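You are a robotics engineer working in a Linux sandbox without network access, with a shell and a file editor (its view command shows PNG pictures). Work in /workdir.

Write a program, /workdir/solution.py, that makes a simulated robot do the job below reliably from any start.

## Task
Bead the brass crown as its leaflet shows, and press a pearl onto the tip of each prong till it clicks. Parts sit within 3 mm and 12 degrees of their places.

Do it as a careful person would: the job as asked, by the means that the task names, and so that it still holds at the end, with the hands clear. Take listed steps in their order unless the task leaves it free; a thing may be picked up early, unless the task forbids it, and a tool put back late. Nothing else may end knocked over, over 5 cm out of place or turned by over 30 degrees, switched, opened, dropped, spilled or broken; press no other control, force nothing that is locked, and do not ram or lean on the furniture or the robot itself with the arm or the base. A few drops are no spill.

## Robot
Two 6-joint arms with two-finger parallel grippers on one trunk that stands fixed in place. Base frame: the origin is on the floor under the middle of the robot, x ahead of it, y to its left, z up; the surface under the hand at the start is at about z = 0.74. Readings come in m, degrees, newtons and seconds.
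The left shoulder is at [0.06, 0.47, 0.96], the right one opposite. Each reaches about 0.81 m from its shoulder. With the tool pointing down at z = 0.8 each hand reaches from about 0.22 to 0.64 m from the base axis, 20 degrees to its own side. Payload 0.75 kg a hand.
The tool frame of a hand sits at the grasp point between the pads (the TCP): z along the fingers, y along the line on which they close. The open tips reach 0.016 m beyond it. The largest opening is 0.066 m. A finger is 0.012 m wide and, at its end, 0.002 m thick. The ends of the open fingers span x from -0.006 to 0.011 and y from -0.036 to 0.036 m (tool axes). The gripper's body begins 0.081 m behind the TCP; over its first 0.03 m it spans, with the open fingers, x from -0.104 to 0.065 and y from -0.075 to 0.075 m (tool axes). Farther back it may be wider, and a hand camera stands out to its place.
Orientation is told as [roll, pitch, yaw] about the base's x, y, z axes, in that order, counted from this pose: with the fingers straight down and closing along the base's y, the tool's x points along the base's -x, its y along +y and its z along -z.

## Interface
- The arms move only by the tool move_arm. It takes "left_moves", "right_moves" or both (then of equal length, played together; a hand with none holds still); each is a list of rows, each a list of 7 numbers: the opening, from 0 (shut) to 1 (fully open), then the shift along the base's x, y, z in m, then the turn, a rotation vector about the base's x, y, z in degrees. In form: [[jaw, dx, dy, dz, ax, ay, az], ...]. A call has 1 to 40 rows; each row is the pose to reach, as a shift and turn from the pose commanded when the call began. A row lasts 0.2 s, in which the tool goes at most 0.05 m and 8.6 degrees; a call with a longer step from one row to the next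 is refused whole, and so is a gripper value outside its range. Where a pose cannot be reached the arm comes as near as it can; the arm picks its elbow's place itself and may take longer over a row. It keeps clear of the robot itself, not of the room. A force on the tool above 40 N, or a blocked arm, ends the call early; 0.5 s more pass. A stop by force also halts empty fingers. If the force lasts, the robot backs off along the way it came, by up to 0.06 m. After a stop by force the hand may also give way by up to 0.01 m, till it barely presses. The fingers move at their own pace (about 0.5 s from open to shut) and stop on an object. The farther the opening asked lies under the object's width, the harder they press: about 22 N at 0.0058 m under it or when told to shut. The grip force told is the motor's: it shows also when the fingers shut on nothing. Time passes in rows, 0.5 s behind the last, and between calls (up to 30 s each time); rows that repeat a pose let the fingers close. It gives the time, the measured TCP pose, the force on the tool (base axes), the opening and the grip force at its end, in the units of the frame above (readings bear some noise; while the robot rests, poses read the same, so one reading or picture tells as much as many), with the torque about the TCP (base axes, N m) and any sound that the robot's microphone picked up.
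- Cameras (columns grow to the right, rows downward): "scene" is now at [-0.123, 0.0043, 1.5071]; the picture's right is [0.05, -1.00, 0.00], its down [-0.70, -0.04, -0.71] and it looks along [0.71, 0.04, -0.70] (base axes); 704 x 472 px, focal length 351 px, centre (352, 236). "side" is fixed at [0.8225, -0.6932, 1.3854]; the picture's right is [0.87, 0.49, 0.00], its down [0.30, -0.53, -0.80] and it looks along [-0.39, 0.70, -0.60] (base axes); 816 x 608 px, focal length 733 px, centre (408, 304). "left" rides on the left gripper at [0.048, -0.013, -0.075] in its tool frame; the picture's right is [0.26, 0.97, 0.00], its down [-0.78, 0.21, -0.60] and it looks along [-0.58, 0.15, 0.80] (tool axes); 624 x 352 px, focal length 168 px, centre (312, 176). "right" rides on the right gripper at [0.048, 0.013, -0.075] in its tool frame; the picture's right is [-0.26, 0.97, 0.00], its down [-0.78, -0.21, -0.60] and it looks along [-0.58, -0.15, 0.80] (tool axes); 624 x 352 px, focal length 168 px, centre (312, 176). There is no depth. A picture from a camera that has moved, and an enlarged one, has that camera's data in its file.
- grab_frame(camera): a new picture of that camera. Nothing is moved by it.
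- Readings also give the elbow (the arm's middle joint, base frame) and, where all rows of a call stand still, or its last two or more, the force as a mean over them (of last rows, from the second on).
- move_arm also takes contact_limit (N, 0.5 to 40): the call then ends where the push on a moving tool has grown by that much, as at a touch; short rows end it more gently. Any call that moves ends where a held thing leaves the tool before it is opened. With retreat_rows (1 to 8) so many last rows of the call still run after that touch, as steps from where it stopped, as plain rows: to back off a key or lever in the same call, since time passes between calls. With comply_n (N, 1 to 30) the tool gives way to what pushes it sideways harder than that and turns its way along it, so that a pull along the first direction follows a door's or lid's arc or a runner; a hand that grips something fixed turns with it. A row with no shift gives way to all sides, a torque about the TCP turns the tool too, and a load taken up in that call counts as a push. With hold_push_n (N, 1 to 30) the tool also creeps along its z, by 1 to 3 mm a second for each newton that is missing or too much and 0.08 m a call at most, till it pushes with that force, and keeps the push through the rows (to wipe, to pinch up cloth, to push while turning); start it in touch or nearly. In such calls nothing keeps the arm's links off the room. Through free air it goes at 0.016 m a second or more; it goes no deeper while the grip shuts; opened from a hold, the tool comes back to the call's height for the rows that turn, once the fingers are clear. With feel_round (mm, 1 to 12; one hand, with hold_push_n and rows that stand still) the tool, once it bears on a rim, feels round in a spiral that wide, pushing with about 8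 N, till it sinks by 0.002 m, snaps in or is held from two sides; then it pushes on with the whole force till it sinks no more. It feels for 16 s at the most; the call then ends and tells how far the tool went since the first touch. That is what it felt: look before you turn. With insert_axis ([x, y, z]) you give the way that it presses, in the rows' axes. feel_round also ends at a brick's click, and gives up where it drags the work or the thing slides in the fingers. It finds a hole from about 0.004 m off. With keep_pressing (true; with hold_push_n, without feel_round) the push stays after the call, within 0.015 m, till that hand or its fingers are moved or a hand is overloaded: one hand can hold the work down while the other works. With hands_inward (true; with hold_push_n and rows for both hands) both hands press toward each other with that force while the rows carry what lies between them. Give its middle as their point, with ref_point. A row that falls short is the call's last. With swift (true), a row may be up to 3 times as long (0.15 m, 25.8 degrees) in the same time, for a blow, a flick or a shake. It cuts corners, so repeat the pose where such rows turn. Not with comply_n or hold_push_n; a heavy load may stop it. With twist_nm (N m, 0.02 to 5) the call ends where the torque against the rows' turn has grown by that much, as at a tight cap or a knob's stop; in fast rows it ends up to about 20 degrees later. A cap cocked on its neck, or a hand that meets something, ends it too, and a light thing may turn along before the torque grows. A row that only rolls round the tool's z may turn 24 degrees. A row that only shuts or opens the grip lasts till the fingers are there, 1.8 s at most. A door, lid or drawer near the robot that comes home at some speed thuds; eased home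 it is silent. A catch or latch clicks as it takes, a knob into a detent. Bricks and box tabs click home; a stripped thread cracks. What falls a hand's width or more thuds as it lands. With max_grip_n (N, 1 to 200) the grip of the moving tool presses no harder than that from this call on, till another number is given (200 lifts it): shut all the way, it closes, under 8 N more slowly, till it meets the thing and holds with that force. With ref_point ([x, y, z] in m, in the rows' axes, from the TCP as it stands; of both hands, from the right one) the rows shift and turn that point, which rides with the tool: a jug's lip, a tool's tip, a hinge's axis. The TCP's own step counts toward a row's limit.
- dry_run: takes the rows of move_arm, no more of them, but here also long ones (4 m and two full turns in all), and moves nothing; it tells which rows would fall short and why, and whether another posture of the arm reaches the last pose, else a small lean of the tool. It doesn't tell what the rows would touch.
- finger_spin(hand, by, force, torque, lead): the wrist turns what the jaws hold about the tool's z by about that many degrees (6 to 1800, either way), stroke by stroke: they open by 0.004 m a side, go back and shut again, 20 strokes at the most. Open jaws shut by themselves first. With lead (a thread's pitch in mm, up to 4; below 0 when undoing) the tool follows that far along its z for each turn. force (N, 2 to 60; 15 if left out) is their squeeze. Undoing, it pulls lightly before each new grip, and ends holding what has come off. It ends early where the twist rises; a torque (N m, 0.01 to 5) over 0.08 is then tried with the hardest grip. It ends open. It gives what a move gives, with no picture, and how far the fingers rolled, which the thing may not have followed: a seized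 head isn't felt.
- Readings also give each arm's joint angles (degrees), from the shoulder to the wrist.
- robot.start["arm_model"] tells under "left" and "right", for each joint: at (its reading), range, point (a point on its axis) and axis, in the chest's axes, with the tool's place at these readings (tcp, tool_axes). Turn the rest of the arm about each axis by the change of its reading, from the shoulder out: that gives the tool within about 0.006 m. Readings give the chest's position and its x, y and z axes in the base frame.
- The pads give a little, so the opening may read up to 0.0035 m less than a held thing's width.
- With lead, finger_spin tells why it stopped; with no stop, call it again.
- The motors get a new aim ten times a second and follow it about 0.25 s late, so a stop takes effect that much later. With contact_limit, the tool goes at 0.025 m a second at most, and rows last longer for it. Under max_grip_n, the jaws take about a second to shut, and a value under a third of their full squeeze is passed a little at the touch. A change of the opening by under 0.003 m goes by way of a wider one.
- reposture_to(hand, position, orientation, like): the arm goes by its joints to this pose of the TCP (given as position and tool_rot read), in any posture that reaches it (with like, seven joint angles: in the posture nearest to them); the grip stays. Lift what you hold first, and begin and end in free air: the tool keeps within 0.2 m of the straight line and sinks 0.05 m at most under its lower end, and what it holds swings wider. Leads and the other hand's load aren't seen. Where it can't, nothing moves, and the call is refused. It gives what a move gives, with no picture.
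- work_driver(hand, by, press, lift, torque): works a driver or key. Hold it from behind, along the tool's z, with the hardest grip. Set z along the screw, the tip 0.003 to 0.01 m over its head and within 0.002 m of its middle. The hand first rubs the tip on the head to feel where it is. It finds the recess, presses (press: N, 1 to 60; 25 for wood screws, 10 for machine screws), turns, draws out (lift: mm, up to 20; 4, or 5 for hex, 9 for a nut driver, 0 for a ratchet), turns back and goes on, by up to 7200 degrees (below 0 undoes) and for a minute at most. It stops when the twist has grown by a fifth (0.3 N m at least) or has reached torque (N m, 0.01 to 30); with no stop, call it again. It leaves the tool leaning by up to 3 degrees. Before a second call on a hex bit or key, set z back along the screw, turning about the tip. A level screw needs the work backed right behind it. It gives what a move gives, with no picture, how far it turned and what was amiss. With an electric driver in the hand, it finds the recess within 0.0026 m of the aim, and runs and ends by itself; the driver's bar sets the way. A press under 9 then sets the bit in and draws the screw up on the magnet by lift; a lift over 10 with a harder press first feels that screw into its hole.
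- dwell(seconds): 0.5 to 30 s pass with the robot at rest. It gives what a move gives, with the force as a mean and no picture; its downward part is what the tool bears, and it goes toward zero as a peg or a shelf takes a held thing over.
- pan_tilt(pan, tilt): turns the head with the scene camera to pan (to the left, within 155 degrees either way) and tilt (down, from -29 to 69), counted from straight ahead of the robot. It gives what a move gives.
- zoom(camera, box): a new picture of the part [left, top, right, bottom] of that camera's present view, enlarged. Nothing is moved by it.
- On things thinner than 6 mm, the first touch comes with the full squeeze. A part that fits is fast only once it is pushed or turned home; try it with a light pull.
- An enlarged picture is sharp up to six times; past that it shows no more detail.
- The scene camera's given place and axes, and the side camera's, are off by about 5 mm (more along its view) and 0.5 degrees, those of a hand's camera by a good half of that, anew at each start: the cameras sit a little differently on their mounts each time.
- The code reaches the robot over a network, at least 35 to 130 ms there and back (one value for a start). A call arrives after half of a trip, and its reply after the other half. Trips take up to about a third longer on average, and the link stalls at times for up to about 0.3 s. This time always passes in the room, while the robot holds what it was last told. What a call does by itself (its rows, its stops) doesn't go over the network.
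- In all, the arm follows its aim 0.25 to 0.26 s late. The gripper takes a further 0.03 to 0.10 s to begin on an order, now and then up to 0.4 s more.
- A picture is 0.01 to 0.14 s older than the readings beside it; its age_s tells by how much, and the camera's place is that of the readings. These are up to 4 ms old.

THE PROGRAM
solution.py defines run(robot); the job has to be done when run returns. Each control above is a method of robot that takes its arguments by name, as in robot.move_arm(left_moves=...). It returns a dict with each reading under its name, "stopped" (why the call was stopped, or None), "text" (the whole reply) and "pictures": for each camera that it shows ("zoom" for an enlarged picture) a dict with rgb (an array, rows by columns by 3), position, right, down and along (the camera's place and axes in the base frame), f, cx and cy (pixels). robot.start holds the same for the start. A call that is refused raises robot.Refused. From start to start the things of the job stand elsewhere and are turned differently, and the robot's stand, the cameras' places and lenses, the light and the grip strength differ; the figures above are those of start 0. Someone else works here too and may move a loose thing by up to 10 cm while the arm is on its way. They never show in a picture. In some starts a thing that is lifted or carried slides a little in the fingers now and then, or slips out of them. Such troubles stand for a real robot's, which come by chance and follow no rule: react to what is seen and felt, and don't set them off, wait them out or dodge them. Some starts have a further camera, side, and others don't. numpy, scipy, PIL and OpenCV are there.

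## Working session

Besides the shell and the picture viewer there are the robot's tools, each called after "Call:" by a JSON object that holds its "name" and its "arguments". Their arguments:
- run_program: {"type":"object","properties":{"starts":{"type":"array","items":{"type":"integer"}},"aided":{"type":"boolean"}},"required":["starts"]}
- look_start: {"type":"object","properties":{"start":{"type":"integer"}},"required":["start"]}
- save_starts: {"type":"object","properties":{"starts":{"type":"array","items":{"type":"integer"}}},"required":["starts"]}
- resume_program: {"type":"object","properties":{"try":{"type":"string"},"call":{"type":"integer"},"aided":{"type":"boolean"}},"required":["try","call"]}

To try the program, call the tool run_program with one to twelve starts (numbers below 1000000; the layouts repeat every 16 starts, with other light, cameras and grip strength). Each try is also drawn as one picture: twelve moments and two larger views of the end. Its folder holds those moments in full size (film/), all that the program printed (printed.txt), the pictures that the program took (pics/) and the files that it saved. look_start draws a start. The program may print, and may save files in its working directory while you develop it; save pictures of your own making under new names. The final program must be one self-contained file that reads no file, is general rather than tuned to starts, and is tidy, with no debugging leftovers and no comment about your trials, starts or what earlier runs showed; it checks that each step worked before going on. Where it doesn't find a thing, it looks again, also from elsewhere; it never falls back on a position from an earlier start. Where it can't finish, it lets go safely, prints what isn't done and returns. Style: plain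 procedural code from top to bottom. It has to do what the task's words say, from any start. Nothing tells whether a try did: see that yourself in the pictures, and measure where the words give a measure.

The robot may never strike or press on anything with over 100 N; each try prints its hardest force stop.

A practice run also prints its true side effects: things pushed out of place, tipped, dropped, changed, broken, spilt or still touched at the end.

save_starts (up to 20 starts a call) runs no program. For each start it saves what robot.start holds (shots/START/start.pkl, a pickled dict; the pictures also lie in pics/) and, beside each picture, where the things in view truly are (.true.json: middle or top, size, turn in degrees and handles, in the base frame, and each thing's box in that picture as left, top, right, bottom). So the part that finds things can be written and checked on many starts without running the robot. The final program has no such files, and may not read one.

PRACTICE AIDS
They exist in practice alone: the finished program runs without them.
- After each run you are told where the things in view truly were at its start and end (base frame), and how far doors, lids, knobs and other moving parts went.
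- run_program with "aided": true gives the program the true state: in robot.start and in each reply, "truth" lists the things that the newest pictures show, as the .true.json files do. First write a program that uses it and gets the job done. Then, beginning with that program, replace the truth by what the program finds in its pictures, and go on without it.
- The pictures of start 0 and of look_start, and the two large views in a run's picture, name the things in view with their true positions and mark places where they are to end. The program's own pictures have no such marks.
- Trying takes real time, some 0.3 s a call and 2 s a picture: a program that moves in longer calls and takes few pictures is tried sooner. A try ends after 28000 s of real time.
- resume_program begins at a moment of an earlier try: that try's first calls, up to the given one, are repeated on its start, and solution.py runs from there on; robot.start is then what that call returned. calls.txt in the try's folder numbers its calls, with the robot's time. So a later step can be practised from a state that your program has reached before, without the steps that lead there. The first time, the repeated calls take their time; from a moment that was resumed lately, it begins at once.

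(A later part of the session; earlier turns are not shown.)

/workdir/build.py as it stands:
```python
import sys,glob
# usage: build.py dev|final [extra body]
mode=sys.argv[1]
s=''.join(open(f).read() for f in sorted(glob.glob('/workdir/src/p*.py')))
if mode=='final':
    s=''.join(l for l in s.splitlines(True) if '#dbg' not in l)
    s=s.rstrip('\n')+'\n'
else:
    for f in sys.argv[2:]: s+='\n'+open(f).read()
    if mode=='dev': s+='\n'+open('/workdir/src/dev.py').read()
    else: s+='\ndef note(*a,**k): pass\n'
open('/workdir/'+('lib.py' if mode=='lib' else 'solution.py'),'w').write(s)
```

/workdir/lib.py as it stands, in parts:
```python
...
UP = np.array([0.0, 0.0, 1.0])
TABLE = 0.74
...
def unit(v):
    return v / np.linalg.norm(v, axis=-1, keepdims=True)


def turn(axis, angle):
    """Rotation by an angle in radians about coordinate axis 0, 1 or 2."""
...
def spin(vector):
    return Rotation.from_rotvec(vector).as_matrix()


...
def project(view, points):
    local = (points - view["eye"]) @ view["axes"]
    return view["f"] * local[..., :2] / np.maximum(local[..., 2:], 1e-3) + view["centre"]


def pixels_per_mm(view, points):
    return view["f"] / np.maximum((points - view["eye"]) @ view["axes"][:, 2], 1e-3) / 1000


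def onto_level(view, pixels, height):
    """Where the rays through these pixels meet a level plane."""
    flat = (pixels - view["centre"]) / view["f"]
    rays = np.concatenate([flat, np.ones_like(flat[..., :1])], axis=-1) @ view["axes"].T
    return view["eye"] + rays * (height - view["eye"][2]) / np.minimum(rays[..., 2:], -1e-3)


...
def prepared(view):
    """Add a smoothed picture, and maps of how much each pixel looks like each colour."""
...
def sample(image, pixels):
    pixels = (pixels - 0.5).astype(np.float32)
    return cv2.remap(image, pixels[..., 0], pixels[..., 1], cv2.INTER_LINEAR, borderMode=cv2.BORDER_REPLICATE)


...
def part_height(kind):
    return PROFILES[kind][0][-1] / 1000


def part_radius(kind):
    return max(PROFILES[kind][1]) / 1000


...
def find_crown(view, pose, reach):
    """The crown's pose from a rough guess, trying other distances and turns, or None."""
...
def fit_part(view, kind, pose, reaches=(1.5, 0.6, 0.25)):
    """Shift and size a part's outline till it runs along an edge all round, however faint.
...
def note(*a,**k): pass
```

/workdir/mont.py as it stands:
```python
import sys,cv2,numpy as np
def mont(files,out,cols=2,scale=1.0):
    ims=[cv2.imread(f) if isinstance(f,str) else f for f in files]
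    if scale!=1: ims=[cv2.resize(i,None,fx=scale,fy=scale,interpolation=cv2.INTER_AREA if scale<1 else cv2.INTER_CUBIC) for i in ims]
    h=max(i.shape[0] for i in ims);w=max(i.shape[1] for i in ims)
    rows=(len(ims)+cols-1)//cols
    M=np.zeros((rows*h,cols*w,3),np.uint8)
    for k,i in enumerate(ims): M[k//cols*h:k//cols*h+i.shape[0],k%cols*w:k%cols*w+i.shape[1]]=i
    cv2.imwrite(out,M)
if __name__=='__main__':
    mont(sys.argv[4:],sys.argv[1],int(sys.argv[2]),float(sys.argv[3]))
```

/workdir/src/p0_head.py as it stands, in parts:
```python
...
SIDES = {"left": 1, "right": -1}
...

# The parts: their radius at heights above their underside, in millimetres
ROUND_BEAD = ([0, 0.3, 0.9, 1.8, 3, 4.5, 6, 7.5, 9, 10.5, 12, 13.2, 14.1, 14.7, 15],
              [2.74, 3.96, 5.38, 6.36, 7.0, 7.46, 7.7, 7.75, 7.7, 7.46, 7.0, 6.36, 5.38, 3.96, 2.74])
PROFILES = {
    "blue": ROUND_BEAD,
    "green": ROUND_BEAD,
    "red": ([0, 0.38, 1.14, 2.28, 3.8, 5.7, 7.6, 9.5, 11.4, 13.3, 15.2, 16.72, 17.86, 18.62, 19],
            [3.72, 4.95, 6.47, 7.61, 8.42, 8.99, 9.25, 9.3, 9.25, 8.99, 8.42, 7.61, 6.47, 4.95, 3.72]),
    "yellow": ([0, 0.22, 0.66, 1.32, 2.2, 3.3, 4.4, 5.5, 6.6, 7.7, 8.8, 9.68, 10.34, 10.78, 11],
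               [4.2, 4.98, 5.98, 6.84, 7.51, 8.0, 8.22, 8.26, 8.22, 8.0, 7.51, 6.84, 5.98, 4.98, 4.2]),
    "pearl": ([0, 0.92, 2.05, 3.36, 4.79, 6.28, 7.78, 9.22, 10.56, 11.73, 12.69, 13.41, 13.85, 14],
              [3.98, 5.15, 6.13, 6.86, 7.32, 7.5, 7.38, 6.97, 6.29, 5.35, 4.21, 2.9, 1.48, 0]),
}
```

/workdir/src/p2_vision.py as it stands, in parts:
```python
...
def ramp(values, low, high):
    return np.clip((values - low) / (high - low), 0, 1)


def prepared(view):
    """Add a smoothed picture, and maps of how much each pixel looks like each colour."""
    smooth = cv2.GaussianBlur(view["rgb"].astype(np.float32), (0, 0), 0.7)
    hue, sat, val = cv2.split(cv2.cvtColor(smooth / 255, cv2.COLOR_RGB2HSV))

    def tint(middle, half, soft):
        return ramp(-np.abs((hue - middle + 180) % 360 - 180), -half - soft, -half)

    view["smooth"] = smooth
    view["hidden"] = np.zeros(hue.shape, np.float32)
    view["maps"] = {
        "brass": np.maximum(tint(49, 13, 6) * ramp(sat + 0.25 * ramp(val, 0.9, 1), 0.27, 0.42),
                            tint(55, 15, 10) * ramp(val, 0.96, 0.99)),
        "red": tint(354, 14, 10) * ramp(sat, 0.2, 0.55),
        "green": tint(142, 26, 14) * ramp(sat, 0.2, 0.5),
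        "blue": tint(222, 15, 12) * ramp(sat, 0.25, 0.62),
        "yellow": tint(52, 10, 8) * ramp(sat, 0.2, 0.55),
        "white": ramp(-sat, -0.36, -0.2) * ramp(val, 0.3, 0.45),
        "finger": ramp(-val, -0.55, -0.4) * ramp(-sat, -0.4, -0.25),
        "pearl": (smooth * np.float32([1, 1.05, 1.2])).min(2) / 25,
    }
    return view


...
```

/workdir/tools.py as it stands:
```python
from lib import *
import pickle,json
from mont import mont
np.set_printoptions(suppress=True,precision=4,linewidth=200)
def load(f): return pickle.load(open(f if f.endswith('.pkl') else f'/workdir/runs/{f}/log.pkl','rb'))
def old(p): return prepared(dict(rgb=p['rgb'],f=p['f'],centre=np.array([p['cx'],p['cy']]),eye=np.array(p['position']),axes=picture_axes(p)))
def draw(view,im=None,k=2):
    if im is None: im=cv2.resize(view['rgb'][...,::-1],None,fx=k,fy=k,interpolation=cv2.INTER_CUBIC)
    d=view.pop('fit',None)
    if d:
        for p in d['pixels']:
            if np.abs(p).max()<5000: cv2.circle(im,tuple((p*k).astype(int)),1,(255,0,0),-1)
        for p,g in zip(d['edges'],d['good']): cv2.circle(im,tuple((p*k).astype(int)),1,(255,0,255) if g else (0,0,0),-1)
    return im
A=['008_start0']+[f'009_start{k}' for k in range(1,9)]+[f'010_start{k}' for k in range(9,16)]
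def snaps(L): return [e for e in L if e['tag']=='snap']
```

```bash
cd /workdir && python3 - <<'E'
s=open('src/p0_head.py').read()
i=s.index('# The parts:')
s=s[:i]+'''# The parts: their radius at heights above their underside, in millimetres
ROUND_BEAD = ([0, 0.3, 0.9, 1.85, 3.1, 4.6, 6.15, 7.7, 9.25, 10.8, 12.3, 13.55, 14.5, 15.1, 15.4],
              [2.8, 4.06, 5.56, 6.57, 7.19, 7.61, 7.83, 7.88, 7.83, 7.61, 7.19, 6.57, 5.56, 4.06, 2.8])
PROFILES = {
    "blue": ROUND_BEAD,
    "green": ROUND_BEAD,
    "red": ([0, 0.38, 1.15, 2.3, 3.85, 5.8, 7.7, 9.6, 11.5, 13.4, 15.35, 16.9, 18.05, 18.82, 19.2],
            [3.74, 4.97, 6.5, 7.66, 8.45, 8.96, 9.2, 9.25, 9.2, 8.96, 8.45, 7.66, 6.5, 4.97, 3.74]),
    "yellow": ([0, 0.22, 0.67, 1.35, 2.25, 3.37, 4.5, 5.6, 6.7, 7.83, 8.95, 9.85, 10.53, 10.98, 11.2],
               [4.3, 5.1, 6.12, 7.0, 7.68, 8.16, 8.38, 8.42, 8.38, 8.16, 7.68, 7.0, 6.12, 5.1, 4.3]),
    "pearl": ([0, 0.92, 2.06, 3.37, 4.8, 6.3, 7.8, 9.25, 10.6, 11.78, 12.74, 13.46, 13.9, 14.05],
              [4.0, 5.17, 6.15, 6.89, 7.35, 7.53, 7.41, 7.0, 6.32, 5.37, 4.23, 2.91, 1.49, 0]),
}

'''
open('src/p0_head.py','w').write(s)
E
python3 build.py lib; cat > t9.py <<'E'
from tools import *
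import sys
L=load(sys.argv[1]);a,b=int(sys.argv[2]),int(sys.argv[3]);n=0
arm=None
for e in L:
    if e['tag']=='call': n=e['n']
    if e['tag']=='snap' and e['arm']: arm=e['arm']
    if not a<=n<=b: continue
    if e['tag']=='call': r=e['r'];print(n,e['name'],'t',r.get('time'),'wall %.1f'%e['wall'],r.get('stopped'),r.get('heard'),[r.get(h+'_force') for h in SIDES])
    if e['tag']=='play': print('    aim',e['aims'][-1].round(2),'now',e['now'].round(2),'rows',len(e['aims']))
    if e['tag']=='settle': print('    settle',(e['error']*1000).round(2))
E
python3 t9.py 013_start4 13 27; python3 t9.py 013_start4 38 44
```

```text
13 move_arm t 26.3 wall 4.1 None None [[1.9, -0.3, 4.9], [4.8, 0.1, -1.6]]
    aim [ 32.35  32.55 106.35  13.48   4.7  -13.54] now [ 32.21  32.92 106.22  15.09   5.3  -15.31] rows 16
14 zoom t None wall 3.5 None None [None, None]
15 move_arm t 28.7 wall 2.7 None None [[-7.3, 4.1, 8.9], [4.9, 1.2, 0.3]]
    aim [ 33.1   36.86 105.32  17.34   1.07 -16.98] now [ 32.98  36.84 105.72  18.31   1.79 -18.19] rows 8
16 zoom t None wall 5.1 None None [None, None]
    settle [-2.23  0.5  -6.79]
17 move_arm t 30.1 wall 2.8 None None [[-7.4, 3.6, 10.5], [4.7, 0.2, -0.3]]
    aim [ 32.98  37.46 105.37  17.16   1.11 -18.19] now [ 33.1   37.14 105.67  18.11   1.18 -19.49] rows 3
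    settle [-2.95  0.75 -5.21]
18 move_arm t 31.2 wall 2.4 None None [[3.3, 0.2, 7.4], [4.3, 0.8, -1.8]]
    aim [ 33.1   37.4  106.21  18.11   0.07 -19.49] now [ 33.32  37.25 105.97  17.01   0.09 -18.79] rows 3
    settle [-3.48  1.51 -4.73]
19 move_arm t 32.4 wall 2.6 None None [[2.0, 0.4, 6.8], [3.9, 0.5, -0.3]]
    aim [ 33.32  37.38 106.94  17.01  -1.82 -18.79] now [ 33.5   37.31 106.52  16.62  -1.4  -18.88] rows 3
    settle [-3.46  1.57 -4.17]
20 move_arm t 33.6 wall 2.6 None None [[1.5, 0.5, 7.2], [3.3, 1.2, -1.2]]
    aim [ 33.5   37.38 107.55  16.62  -3.39 -18.88] now [ 33.65  37.37 107.07  17.4   -2.83 -20.1 ] rows 3
    settle [-3.23  1.22 -3.56]
21 move_arm t 34.7 wall 2.8 None None [[4.8, -2.5, 5.0], [4.1, 0.8, -0.7]]
    aim [ 33.65  37.38 107.94  17.4   -4.41 -20.1 ] now [ 33.73  37.42 107.57  15.51  -4.02 -18.89] rows 3
    settle [-2.85  1.05 -3.03]
22 move_arm t 36.0 wall 4.0 None None [[0.4, -1.9, -0.7], [3.4, -0.4, -0.5]]
    aim [ 33.31  36.47 107.22  15.5   -2.74 -18.89] now [ 33.76  37.42 107.31  17.11  -3.31 -21.29] rows 3
    settle [-2.47  1.66 -2.69]
23 move_arm t 37.2 wall 2.4 None None [[-1.1, -0.3, 1.4], [3.4, 1.1, -1.0]]
    aim [ 33.28  36.47 106.97  17.11  -2.18 -21.29] now [ 33.72  37.39 107.01  18.93  -2.5  -23.57] rows 3
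    settle [-2.32  1.81 -2.71]
24 move_arm t 38.3 wall 2.4 None None [[-1.8, -0.5, 0.3], [4.1, 0.2, -2.1]]
    aim [ 33.21  36.45 106.66  18.93  -1.38 -23.57] now [ 33.68  37.38 106.71  21.81  -1.71 -27.09] rows 3
    settle [-2.06  2.1  -2.62]
25 move_arm t 39.7 wall 2.4 None None [[-0.7, 0.2, 1.0], [2.5, -0.2, -0.4]]
    aim [ 33.68  36.43 106.36  21.81  -1.88 -27.09] now [ 33.59  37.37 106.71  20.12  -1.6  -25.18] rows 4
26 move_arm t 42.3 wall 4.3 None None [[8.7, -5.2, -9.6], [3.3, -0.1, -0.7]]
    aim [ 32.97  31.21 107.46  16.12   2.   -21.59] now [ 33.06  33.15 107.39  16.7    1.99 -22.5 ] rows 10
27 zoom t None wall 5.3 None None [None, None]
38 move_arm t 65.7 wall 6.1 None None [[2.1, -0.4, 5.3], [2.1, -0.3, -0.3]]
    aim [ 18.22  17.76 138.23  -8.47 -12.4    7.33] now [ 18.13  17.91 138.16  -8.9  -12.03   7.5 ] rows 28
39 zoom t None wall 4.9 None None [None, None]
40 move_arm t 68.0 wall 2.5 None None [[-5.2, 2.3, 7.3], [1.7, 0.0, 0.1]]
    aim [ 18.17  24.26 137.18  -5.55 -18.35   4.29] now [ 18.18  24.51 137.64  -6.2  -17.99   4.9 ] rows 8
41 zoom t None wall 3.6 None None [None, None]
    settle [-1.19 -3.89 -3.99]
42 move_arm t 69.4 wall 1.5 None None [[-1.2, -1.2, 5.4], [1.0, 0.1, -1.2]]
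    aim [ 18.18  25.22 137.4   -9.83 -18.94   4.9 ] now [ 18.23  25.36 137.62  -9.3  -18.69   4.7 ] rows 3
    settle [0.7  0.17 0.64]
43 move_arm t 70.8 wall 1.9 None None [[-1.1, -0.3, -0.4], [1.3, 0.4, -0.4]]
    aim [ 18.23  24.77 137.38  -9.3  -18.86   4.7 ] now [ 18.21  25.46 137.53  -9.39 -18.59   4.71] rows 4
44 move_arm t 73.4 wall 5.6 None None [[5.6, -0.2, -10.6], [1.5, 0.0, -0.5]]
    aim [ 18.48  17.73 138.33 -12.98 -12.8    8.52] now [ 18.28  19.19 138.18 -12.99 -12.5    8.61] rows 10
```

```bash
cd /workdir && cat > t10.py <<'E'
from tools import *
from scipy.spatial import cKDTree
D=[]
for r in A:
    L=load(r);S=snaps(L);T=[e for e in L if e['tag']=='truth'][0]['truth']
    v=prepared(dict(S[3]['view']));ahead=np.array([.57,0,.782])
    seen=find_crown(v,(np.eye(3),ahead),.15)
    head=dict(eye=v['eye'],axes=v['axes'])
    level = spin(0.6 * np.cross(seen[0][:, 2], UP))
    middle = head["eye"] + level @ (seen[1] - head["eye"])
    sight = unit(middle - head["eye"])
    shift = (sight + UP * sight[2]) * (ahead[2] - middle[2]) / (2 * sight[2])
    head.update(axes=level @ head["axes"], eye=head["eye"] + shift)
    D.append(dict(r=r,truth=T,crown=middle+shift,views=[dict(s['view'],**head) for s in S[:3]]))
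pickle.dump(D,open('tiles.pkl','wb'))
ims=[]
for d in D:
    X,Y=np.meshgrid(np.arange(.82,.26,-.002),np.arange(.62,-.62,-.002),indexing='ij');G=np.dstack([X,Y,0*X+.74]);im=np.zeros(X.shape+(3,),np.uint8)
    for v in d['views']:
        px=project(v,G);ok=(px[...,0]>0)&(px[...,0]<704)&(px[...,1]>0)&(px[...,1]<472);im[ok]=sample(v['rgb'],px)[ok]
    im=im[...,::-1].copy()
    for x in(.3,.4,.5,.6,.7,.8): im[int((.82-x)/.002),::6]=255
    for t in d['truth']: cv2.circle(im,(int((.62-t['centre'][1])/.002),int((.82-t['centre'][0])/.002)),1,(255,0,255),-1)
    ims.append(im)
mont(ims,'pics/a.png',3,1)
E
python3 t10.py
```

```text
(no output)
```

View /workdir/pics/a.png

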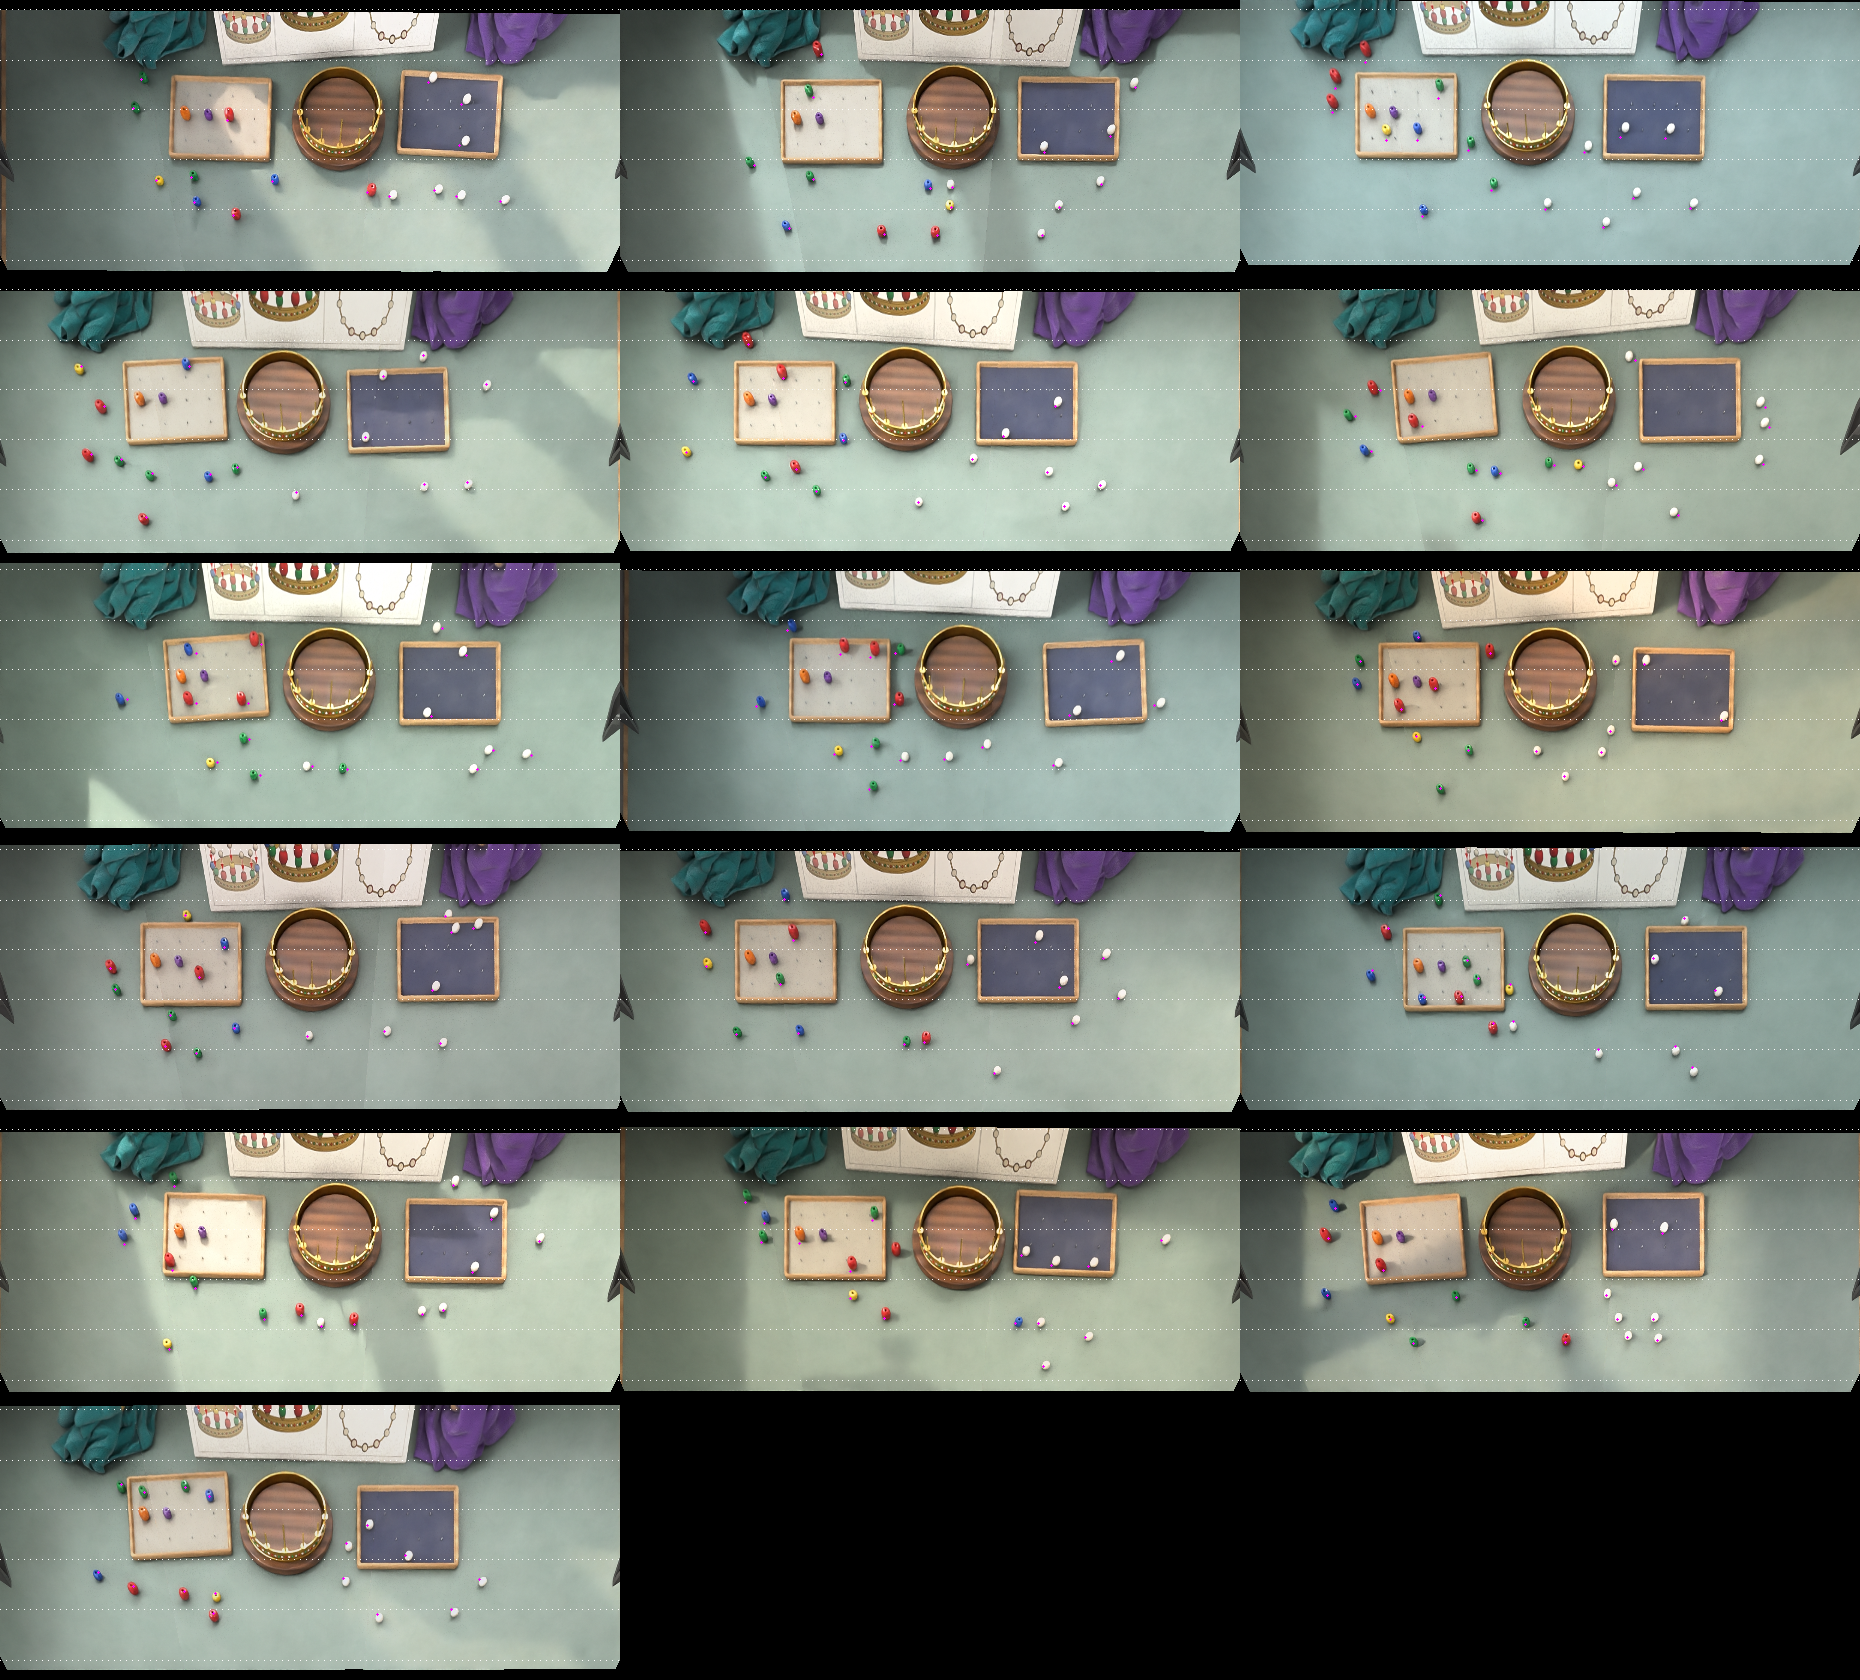

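```bash
cd /workdir && cat > t11.py <<'E'
from tools import *
S=snaps(load('013_start4'))
ims=[S[i]['view']['rgb'][...,::-1] for i in (6,7)]
D=pickle.load(open('tiles.pkl','rb'))
for k in(4,11):
    v=D[k]['views'][1];ims.append(cv2.resize(v['rgb'][40:280,0:352,::-1],None,fx=2.6,fy=2.6,interpolation=cv2.INTER_CUBIC))
    v=D[k]['views'][2];ims.append(cv2.resize(v['rgb'][40:280,0:352,::-1],None,fx=2.6,fy=2.6,interpolation=cv2.INTER_CUBIC))
mont(ims,'pics/a.png',2,1)
E
python3 t11.py
```

```text
(no output)
```

View /workdir/pics/a.png

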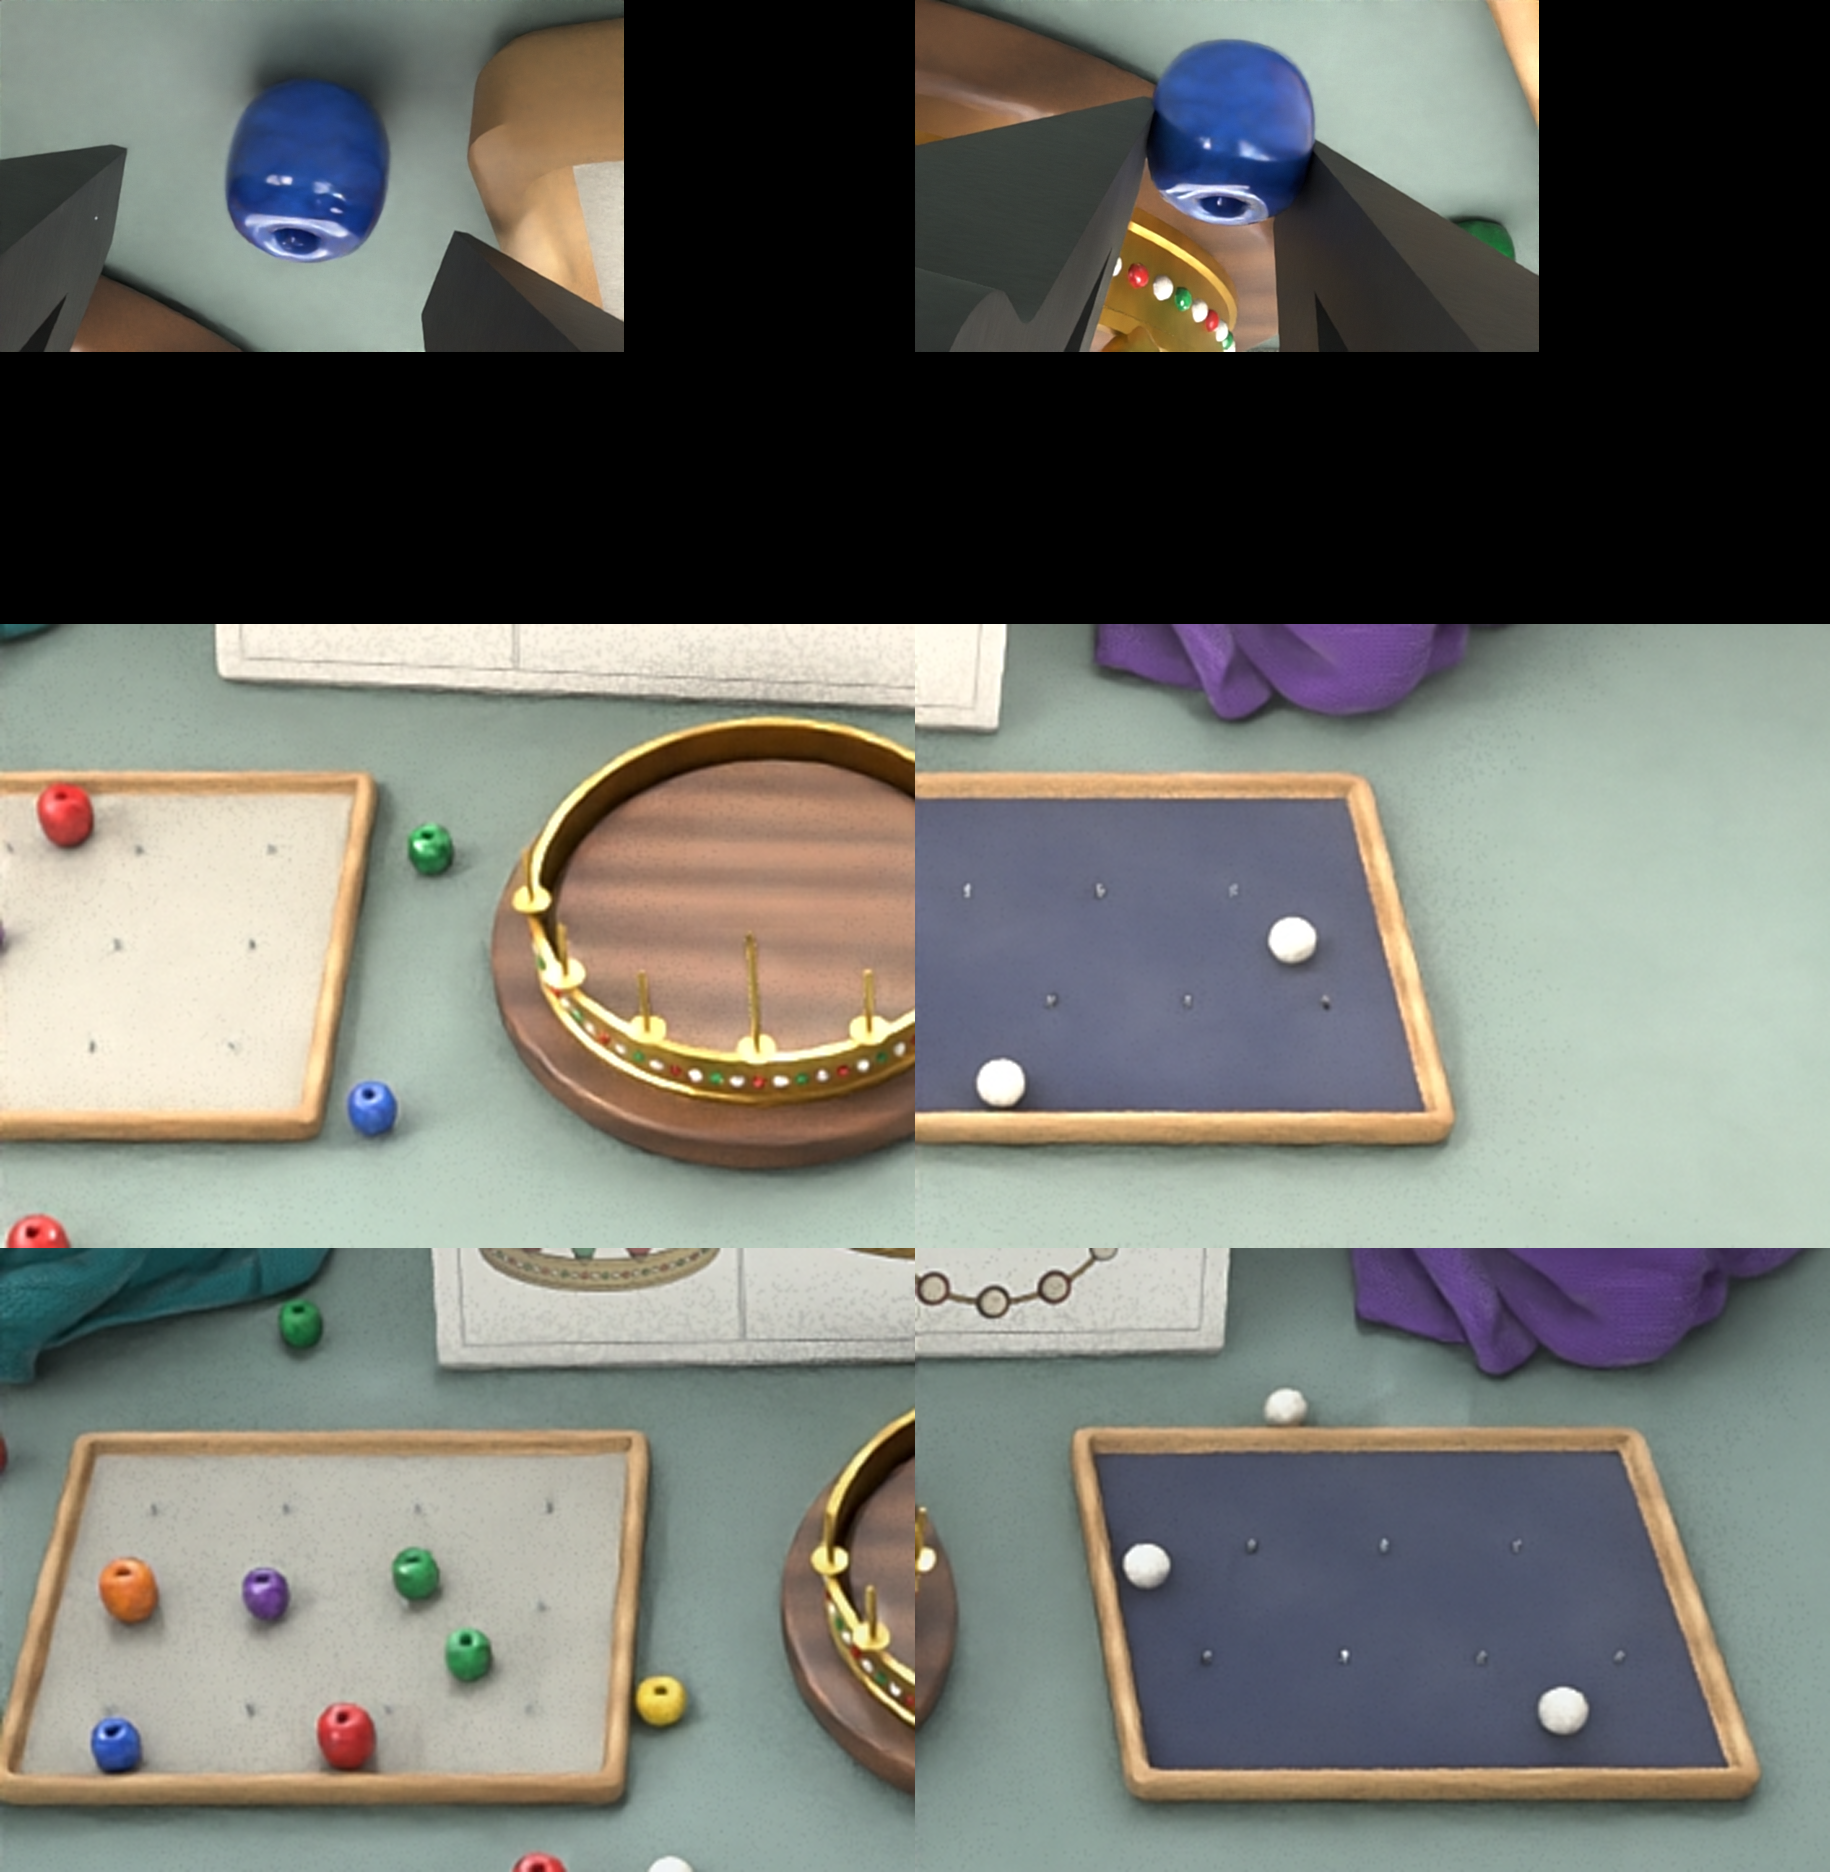

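```bash
cd /workdir && python3 - <<'E'
s=open('src/p2_vision.py').read()
s=s.replace('''        "white": ramp''','''        "wood": tint(29, 11, 6) * ramp(sat, 0.2, 0.32),
        "cloth": np.maximum(tint(185, 14, 6) * ramp(sat, 0.36, 0.5), tint(277, 22, 8) * ramp(sat, 0.25, 0.4)),
        "white": ramp''')
open('src/p2_vision.py','w').write(s)
E
python3 build.py lib; cat > t12.py <<'E'
from tools import *
D=pickle.load(open('tiles.pkl','rb'))
X,Y=np.meshgrid(np.arange(.25,.85,.001),np.arange(-.6,.6,.001),indexing='ij')
def above(views,name,z):
    G=np.dstack([X,Y,0*X+z]);out=np.zeros(X.shape,np.float32)
    for v in views:
        px=project(v,G);ok=np.all((px>0)&(px<v['hidden'].shape[::-1]),-1)
        out=np.maximum(out,sample(v['maps'][name],px)*ok)
    return out
avg={1:[],-1:[]};ims=[]
for d in D:
    V=[prepared(dict(v)) for v in d['views']];c=d['crown']
    for side in(1,-1):
        fill=[]
        for z in(.001,.011):
            m=(above(V,'wood',TABLE+z)>.5)&(np.hypot(X-c[0]-.008,Y-c[1])>.103)&((Y-c[1])*side>0)&(np.abs(Y)<.5)&(X<.7)
            m=cv2.morphologyEx(m.astype(np.uint8),cv2.MORPH_OPEN,np.ones((3,3)))
            cs=cv2.findContours(m,cv2.RETR_EXTERNAL,cv2.CHAIN_APPROX_NONE)[0]
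            pts=np.vstack([k for k in cs if len(k)>150]);f=np.zeros_like(m);cv2.fillConvexPoly(f,cv2.convexHull(pts),1);fill.append(f)
        (cy,cx),(w,h),a=cv2.minAreaRect(cv2.findNonZero(fill[0]&fill[1]))
        if abs(a)>45: w,h,a=h,w,a-90*np.sign(a)
        print(d['r'],side,round(cx+250,1),round(cy-600,1),round(w,1),round(h,1),round(a,1))
        U,W=np.meshgrid(np.arange(.1,-.1,-.0005),np.arange(.125,-.125,-.0005),indexing='ij')
        R=turn(2,-np.radians(a));G=np.dstack([U,W,0*U])@R.T+[cx/1000+.25,cy/1000-.6,.746];im=np.zeros(U.shape+(3,))
        for v in V:
            px=project(v,G);ok=np.all((px>0)&(px<[704,472]),-1);im[ok]=sample(v['rgb'],px)[ok]
        avg[side].append(im)
mont([np.median(avg[s],0)[...,::-1].astype(np.uint8) for s in(1,-1)],'pics/a.png',2,1.8)
E
python3 t12.py
```

```text
008_start0 1 577.8 177.4 200.3 159.8 1.8
008_start0 -1 585.7 -275.5 202.1 160.6 3.4
009_start1 1 571.5 195.0 200.0 159.0 0.0
009_start1 -1 577.0 -272.5 199.0 160.0 0.0
009_start2 1 583.5 284.5 199.0 159.0 0.0
009_start2 -1 579.2 -204.6 199.5 160.6 0.8
009_start3 1 572.6 267.3 200.5 159.5 -3.0
009_start3 -1 554.0 -173.0 201.1 160.0 -1.7
009_start4 1 569.0 288.0 198.0 158.0 0.0
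009_start4 -1 567.5 -190.5 199.0 159.0 0.0
009_start5 1 579.3 209.4 201.5 160.7 -4.8
009_start5 -1 574.0 -276.0 200.0 160.0 0.0
009_start6 1 578.6 186.0 201.2 159.7 -4.1
009_start6 -1 568.0 -276.0 198.0 158.0 0.0
009_start7 1 574.0 179.0 198.0 158.0 0.0
009_start7 -1 568.8 -325.2 200.0 159.7 -2.5
009_start8 1 566.5 239.0 200.0 161.0 0.0
009_start8 -1 554.8 -262.3 201.9 162.2 0.9
010_start9 1 571.5 236.0 198.0 169.0 0.0
010_start9 -1 576.5 -272.0 200.0 161.0 0.0
010_start10 1 572.5 286.0 200.0 159.0 -0.0
010_start10 -1 573.5 -193.0 200.0 159.0 0.0
010_start11 1 556.0 190.5 199.0 158.0 0.0
010_start11 -1 559.5 -288.5 199.0 161.0 0.0
010_start12 1 583.5 189.6 201.6 161.1 1.4
010_start12 -1 573.5 -288.0 200.0 161.0 0.0
010_start13 1 579.0 188.0 202.0 162.0 0.0
010_start13 -1 587.8 -266.4 201.5 162.0 2.1
010_start14 1 577.0 271.8 202.1 162.0 -4.4
010_start14 -1 585.5 -203.5 201.0 161.0 0.0
010_start15 1 583.1 259.0 201.2 159.4 -3.4
010_start15 -1 561.0 -192.0 200.0 158.0 0.0
```

View /workdir/pics/a.png

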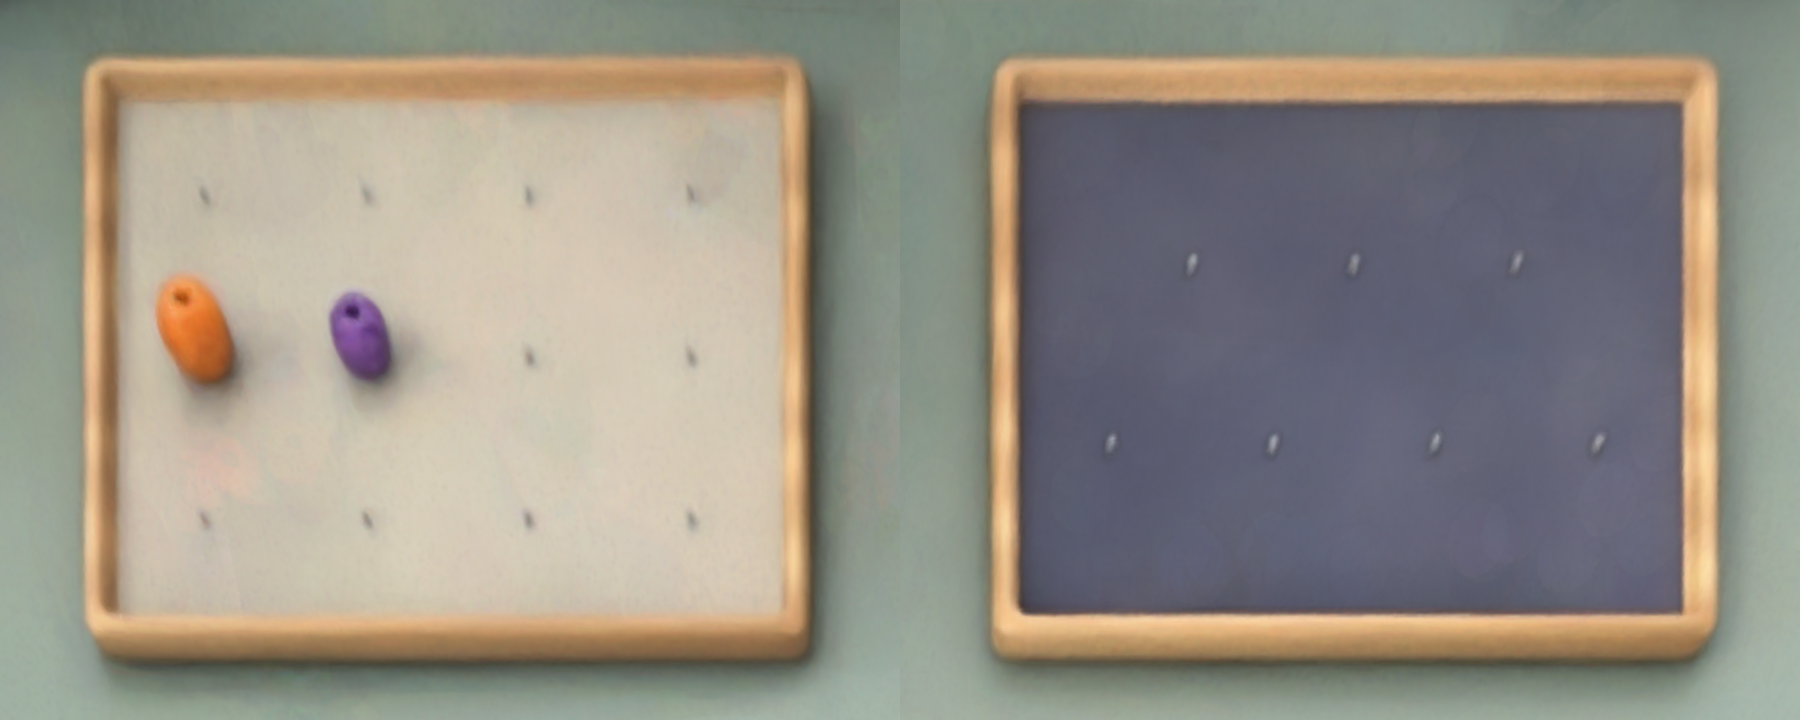

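```bash
cd /workdir && cat > src/p4_survey.py <<'E'
# ---------------------------------------------------------------- surveying the table

def from_above(views, colour, height):
    """How much each millimetre of a level plane over the table looks like a colour."""
    plane = np.dstack([*np.meshgrid(GRID_X, GRID_Y, indexing="ij"), np.full((len(GRID_X), len(GRID_Y)), height)])
    likeness = np.zeros(plane.shape[:2], np.float32)
    for view in views:
        pixels = project(view, plane)
        shown = np.all((pixels > 0) & (pixels < view["hidden"].shape[::-1]), axis=-1)
        likeness = np.maximum(likeness, sample(view["maps"][colour], pixels) * shown)
    return likeness


def tray_ring(inset, spacing):
    """Points around a tray, so far inside its outer edge."""
    corners = (TRAY_HALF - inset) * np.array([[1, 1, 0], [-1, 1, 0], [-1, -1, 0], [1, -1, 0], [1, 1, 0]])
    return np.vstack([np.linspace(a, b, int(np.linalg.norm(b - a) / spacing), endpoint=False)
                      for a, b in zip(corners, corners[1:])])


def find_trays(cell, views):
    """The poses of the trays to the left and right of the crown, by their wooden rims."""
    levels = [(from_above(views, "wood", TABLE + height), tray_ring(inset, 0.001))
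              for height, inset in ((0.002, 0.001), (0.011, 0.0015), (0.011, 0.0065))]
    trays, best = {}, dict.fromkeys(SIDES, 0.5)
    for yaw in np.radians(np.arange(-10, 10.1, 0.5)):
        scores = 0
        for wood, ring in levels:
            pattern = np.zeros((251, 251), np.float32)
            pattern[tuple(np.rint(1000 * ring @ turn(2, yaw).T + 125).astype(int).T[:2])] = 1
            scores = scores + cv2.filter2D(wood, -1, pattern / pattern.sum() / 3, borderType=cv2.BORDER_CONSTANT)
        for name, side in SIDES.items():
            beside = scores * ((GRID_Y - cell["crown"][1][1]) * side > 0.15)
            if beside.max() > best[name]:
                row, column = np.unravel_index(beside.argmax(), beside.shape)
                trays[name], best[name] = (turn(2, yaw), np.array([GRID_X[row], GRID_Y[column], TABLE])), beside.max()
    note("trays", best=best)  #dbg
    return trays


def floor_at(cell, point):
    """The height of what a part would stand on here."""
    if np.linalg.norm((point - cell["stand"])[:2]) < STAND_RADIUS:
        return TABLE + STAND_HEIGHT
    on_tray = any(np.all(np.abs((point - middle) @ axes)[:2] < TRAY_HALF[:2]) for axes, middle in cell["trays"].values())
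    return TABLE + TRAY_FLOOR * on_tray


def blobs(view, kind):
    """Pixels at which a round patch of a part's colour and size stands out from its ground."""
    size = 1000 * part_radius(kind) * pixels_per_mm(view, onto_level(view, np.array(view["hidden"].shape[::-1]) / 2, TABLE))[0]
    likeness = np.log(view["maps"][kind] + 1) * 4 if kind == "pearl" else view["maps"][kind]
    inner = cv2.GaussianBlur(likeness, (0, 0), 0.45 * size)
    soft = cv2.GaussianBlur(likeness, (0, 0), 0.2 * size)
    grid = np.dstack(np.meshgrid(np.arange(inner.shape[1]), np.arange(inner.shape[0]))) + 0.5
    around = np.sort([sample(soft, grid + 1.6 * size * turn(2, angle)[:2, 0]) for angle in np.radians(np.arange(0, 360, 30))], axis=0)
    contrast = inner - around[-3]
    peaks = (contrast == cv2.dilate(contrast, np.ones((15, 15)))) & (contrast > (0.05 if kind == "pearl" else 0.2))
    return sorted(zip(contrast[peaks], grid[peaks]), key=lambda blob: -blob[0])[:30]


def find_parts(cell, views):
    """Everything on the table that looks like a loose part, the likeliest first."""
    found = []
    for view, kind in itertools.product(views, PROFILES):
        half = UP * part_height(kind) / 2
        for contrast, pixel in blobs(view, kind):
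            guess = onto_level(view, pixel, TABLE + 0.003 + half[2])
            if not (0.22 < guess[0] < 0.76 and abs(guess[1]) < 0.6):
                continue
            guess = onto_level(view, pixel, floor_at(cell, guess) + half[2])
            pose, share = fit_part(view, kind, (np.eye(3), guess - half), (3, 1))
            pixel = project(view, pose[1] + half)
            middle = onto_level(view, pixel, floor_at(cell, guess) + half[2])
            misfit = abs(np.log(np.linalg.norm(pose[1] + half - view["eye"]) / np.linalg.norm(middle - view["eye"])))
            inner = pixel + np.array([[0, 0], [3, 3], [-3, 3], [3, -3], [-3, -3], [0, 5], [5, 0], [-5, 0]])
            colour = np.median(sample(view["maps"]["white" if kind == "pearl" else kind], inner[None]))
            found.append(dict(kind=kind, foot=middle - half, score=share * colour - misfit, dbg=(contrast, share, colour, misfit)))
    parts = []
    for part in sorted(found, key=lambda part: -part["score"]):
        if all(np.linalg.norm(part["foot"] - other["foot"]) > 0.012 for other in parts):
            parts.append(part)
    return parts


E
python3 - <<'E'
s=open('/workdir/src/p0_head.py').read()
s=s.replace('''# The parts:''','''STAND_RADIUS, STAND_HEIGHT = 0.097, 0.024

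# The trays, in their own axes, and the millimetre grid on which the table is mapped
TRAY_HALF = np.array([0.08, 0.1, 0])
TRAY_FLOOR, TRAY_RIM = 0.006, 0.012
TRAY_PINS = {
    "left": [(x, y, 0) for x in (-0.045, 0, 0.045) for y in (-0.0675, -0.0225, 0.0225, 0.0675)],
    "right": [(0.025 if k % 2 == 0 else -0.025, 0.0225 * k, 0) for k in range(-3, 4)],
}
GRID_X, GRID_Y = np.arange(0.4, 0.82, 0.001), np.arange(-0.6, 0.6, 0.001)

# The parts:''')
open('/workdir/src/p0_head.py','w').write(s)
E
python3 build.py lib; cat > t13.py <<'E'
from tools import *
import time,lib
N=[];lib.note=lambda tag,**k:N.append(k)
D=pickle.load(open('tiles.pkl','rb'))
for d in D:
    t0=time.time()
    V=[prepared(dict(v)) for v in d['views']];cell=dict(crown=(np.eye(3),d['crown']),stand=d['crown'])
    cell['trays']=find_trays(cell,V);t1=time.time()
    P=find_parts(cell,V);d['cell']=cell;cell['parts']=P
    print(d['r'],[(round(float(N[-1]['best'][k]),2),(p[1][:2]*1000).round(),round(np.degrees(np.arcsin(p[0][1,0])),1).item()) for k,p in cell['trays'].items()],round(t1-t0,1),round(time.time()-t1,1))
    E=[];S=[]
    for t in d['truth']:
        k=t['name'].split()[0];f=np.r_[t['centre'][:2],t['foot_top_z'][0]]
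        c=[p for p in P if p['kind']==k and np.linalg.norm(p['foot']-f)<.022]
        if not c: print('   MISSED',k,f);continue
        c[0]['ok']=1;E.append(c[0]['foot']-f);S.append(c[0])
    E=np.array(E)*1000;print('   err mean',E.mean(0).round(1),'max dev',np.abs(E-E.mean(0)).max(0).round(1))
    for p in sorted(S,key=lambda p:p['score'])[:1]: print('   weakest',p['kind'],round(p['score'],2),np.round(p['dbg'],2))
    for p in [p for p in P if 'ok' not in p and np.linalg.norm((p['foot']-d['crown'])[:2])>.1][:3]: print('   false',p['kind'],p['foot'].round(3),round(p['score'],2),np.round(p['dbg'],2))
pickle.dump(D,open('tiles2.pkl','wb'))
E
python3 t13.py
```

```text
Traceback (most recent call last):
  File "/workdir/t13.py", line 9, in <module>
    P=find_parts(cell,V);d['cell']=cell;cell['parts']=P
  File "/workdir/lib.py", line 772, in find_parts
    for contrast, pixel in blobs(view, kind):
                           ~~~~~^^^^^^^^^^^^
  File "/workdir/lib.py", line 756, in blobs
    size = 1000 * part_radius(kind) * pixels_per_mm(view, onto_level(view, np.array(view["hidden"].shape[::-1]) / 2, TABLE))[0]
                                      ~~~~~~~~~~~~~~~~~~~~~~~~~~~~~~~~~~~~~~~~~~~~~~~~~~~~~~~~~~~~~~~~~~~~~~~~~~~~~~~~~~~~~~^^^
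IndexError: invalid index to scalar variable.
```

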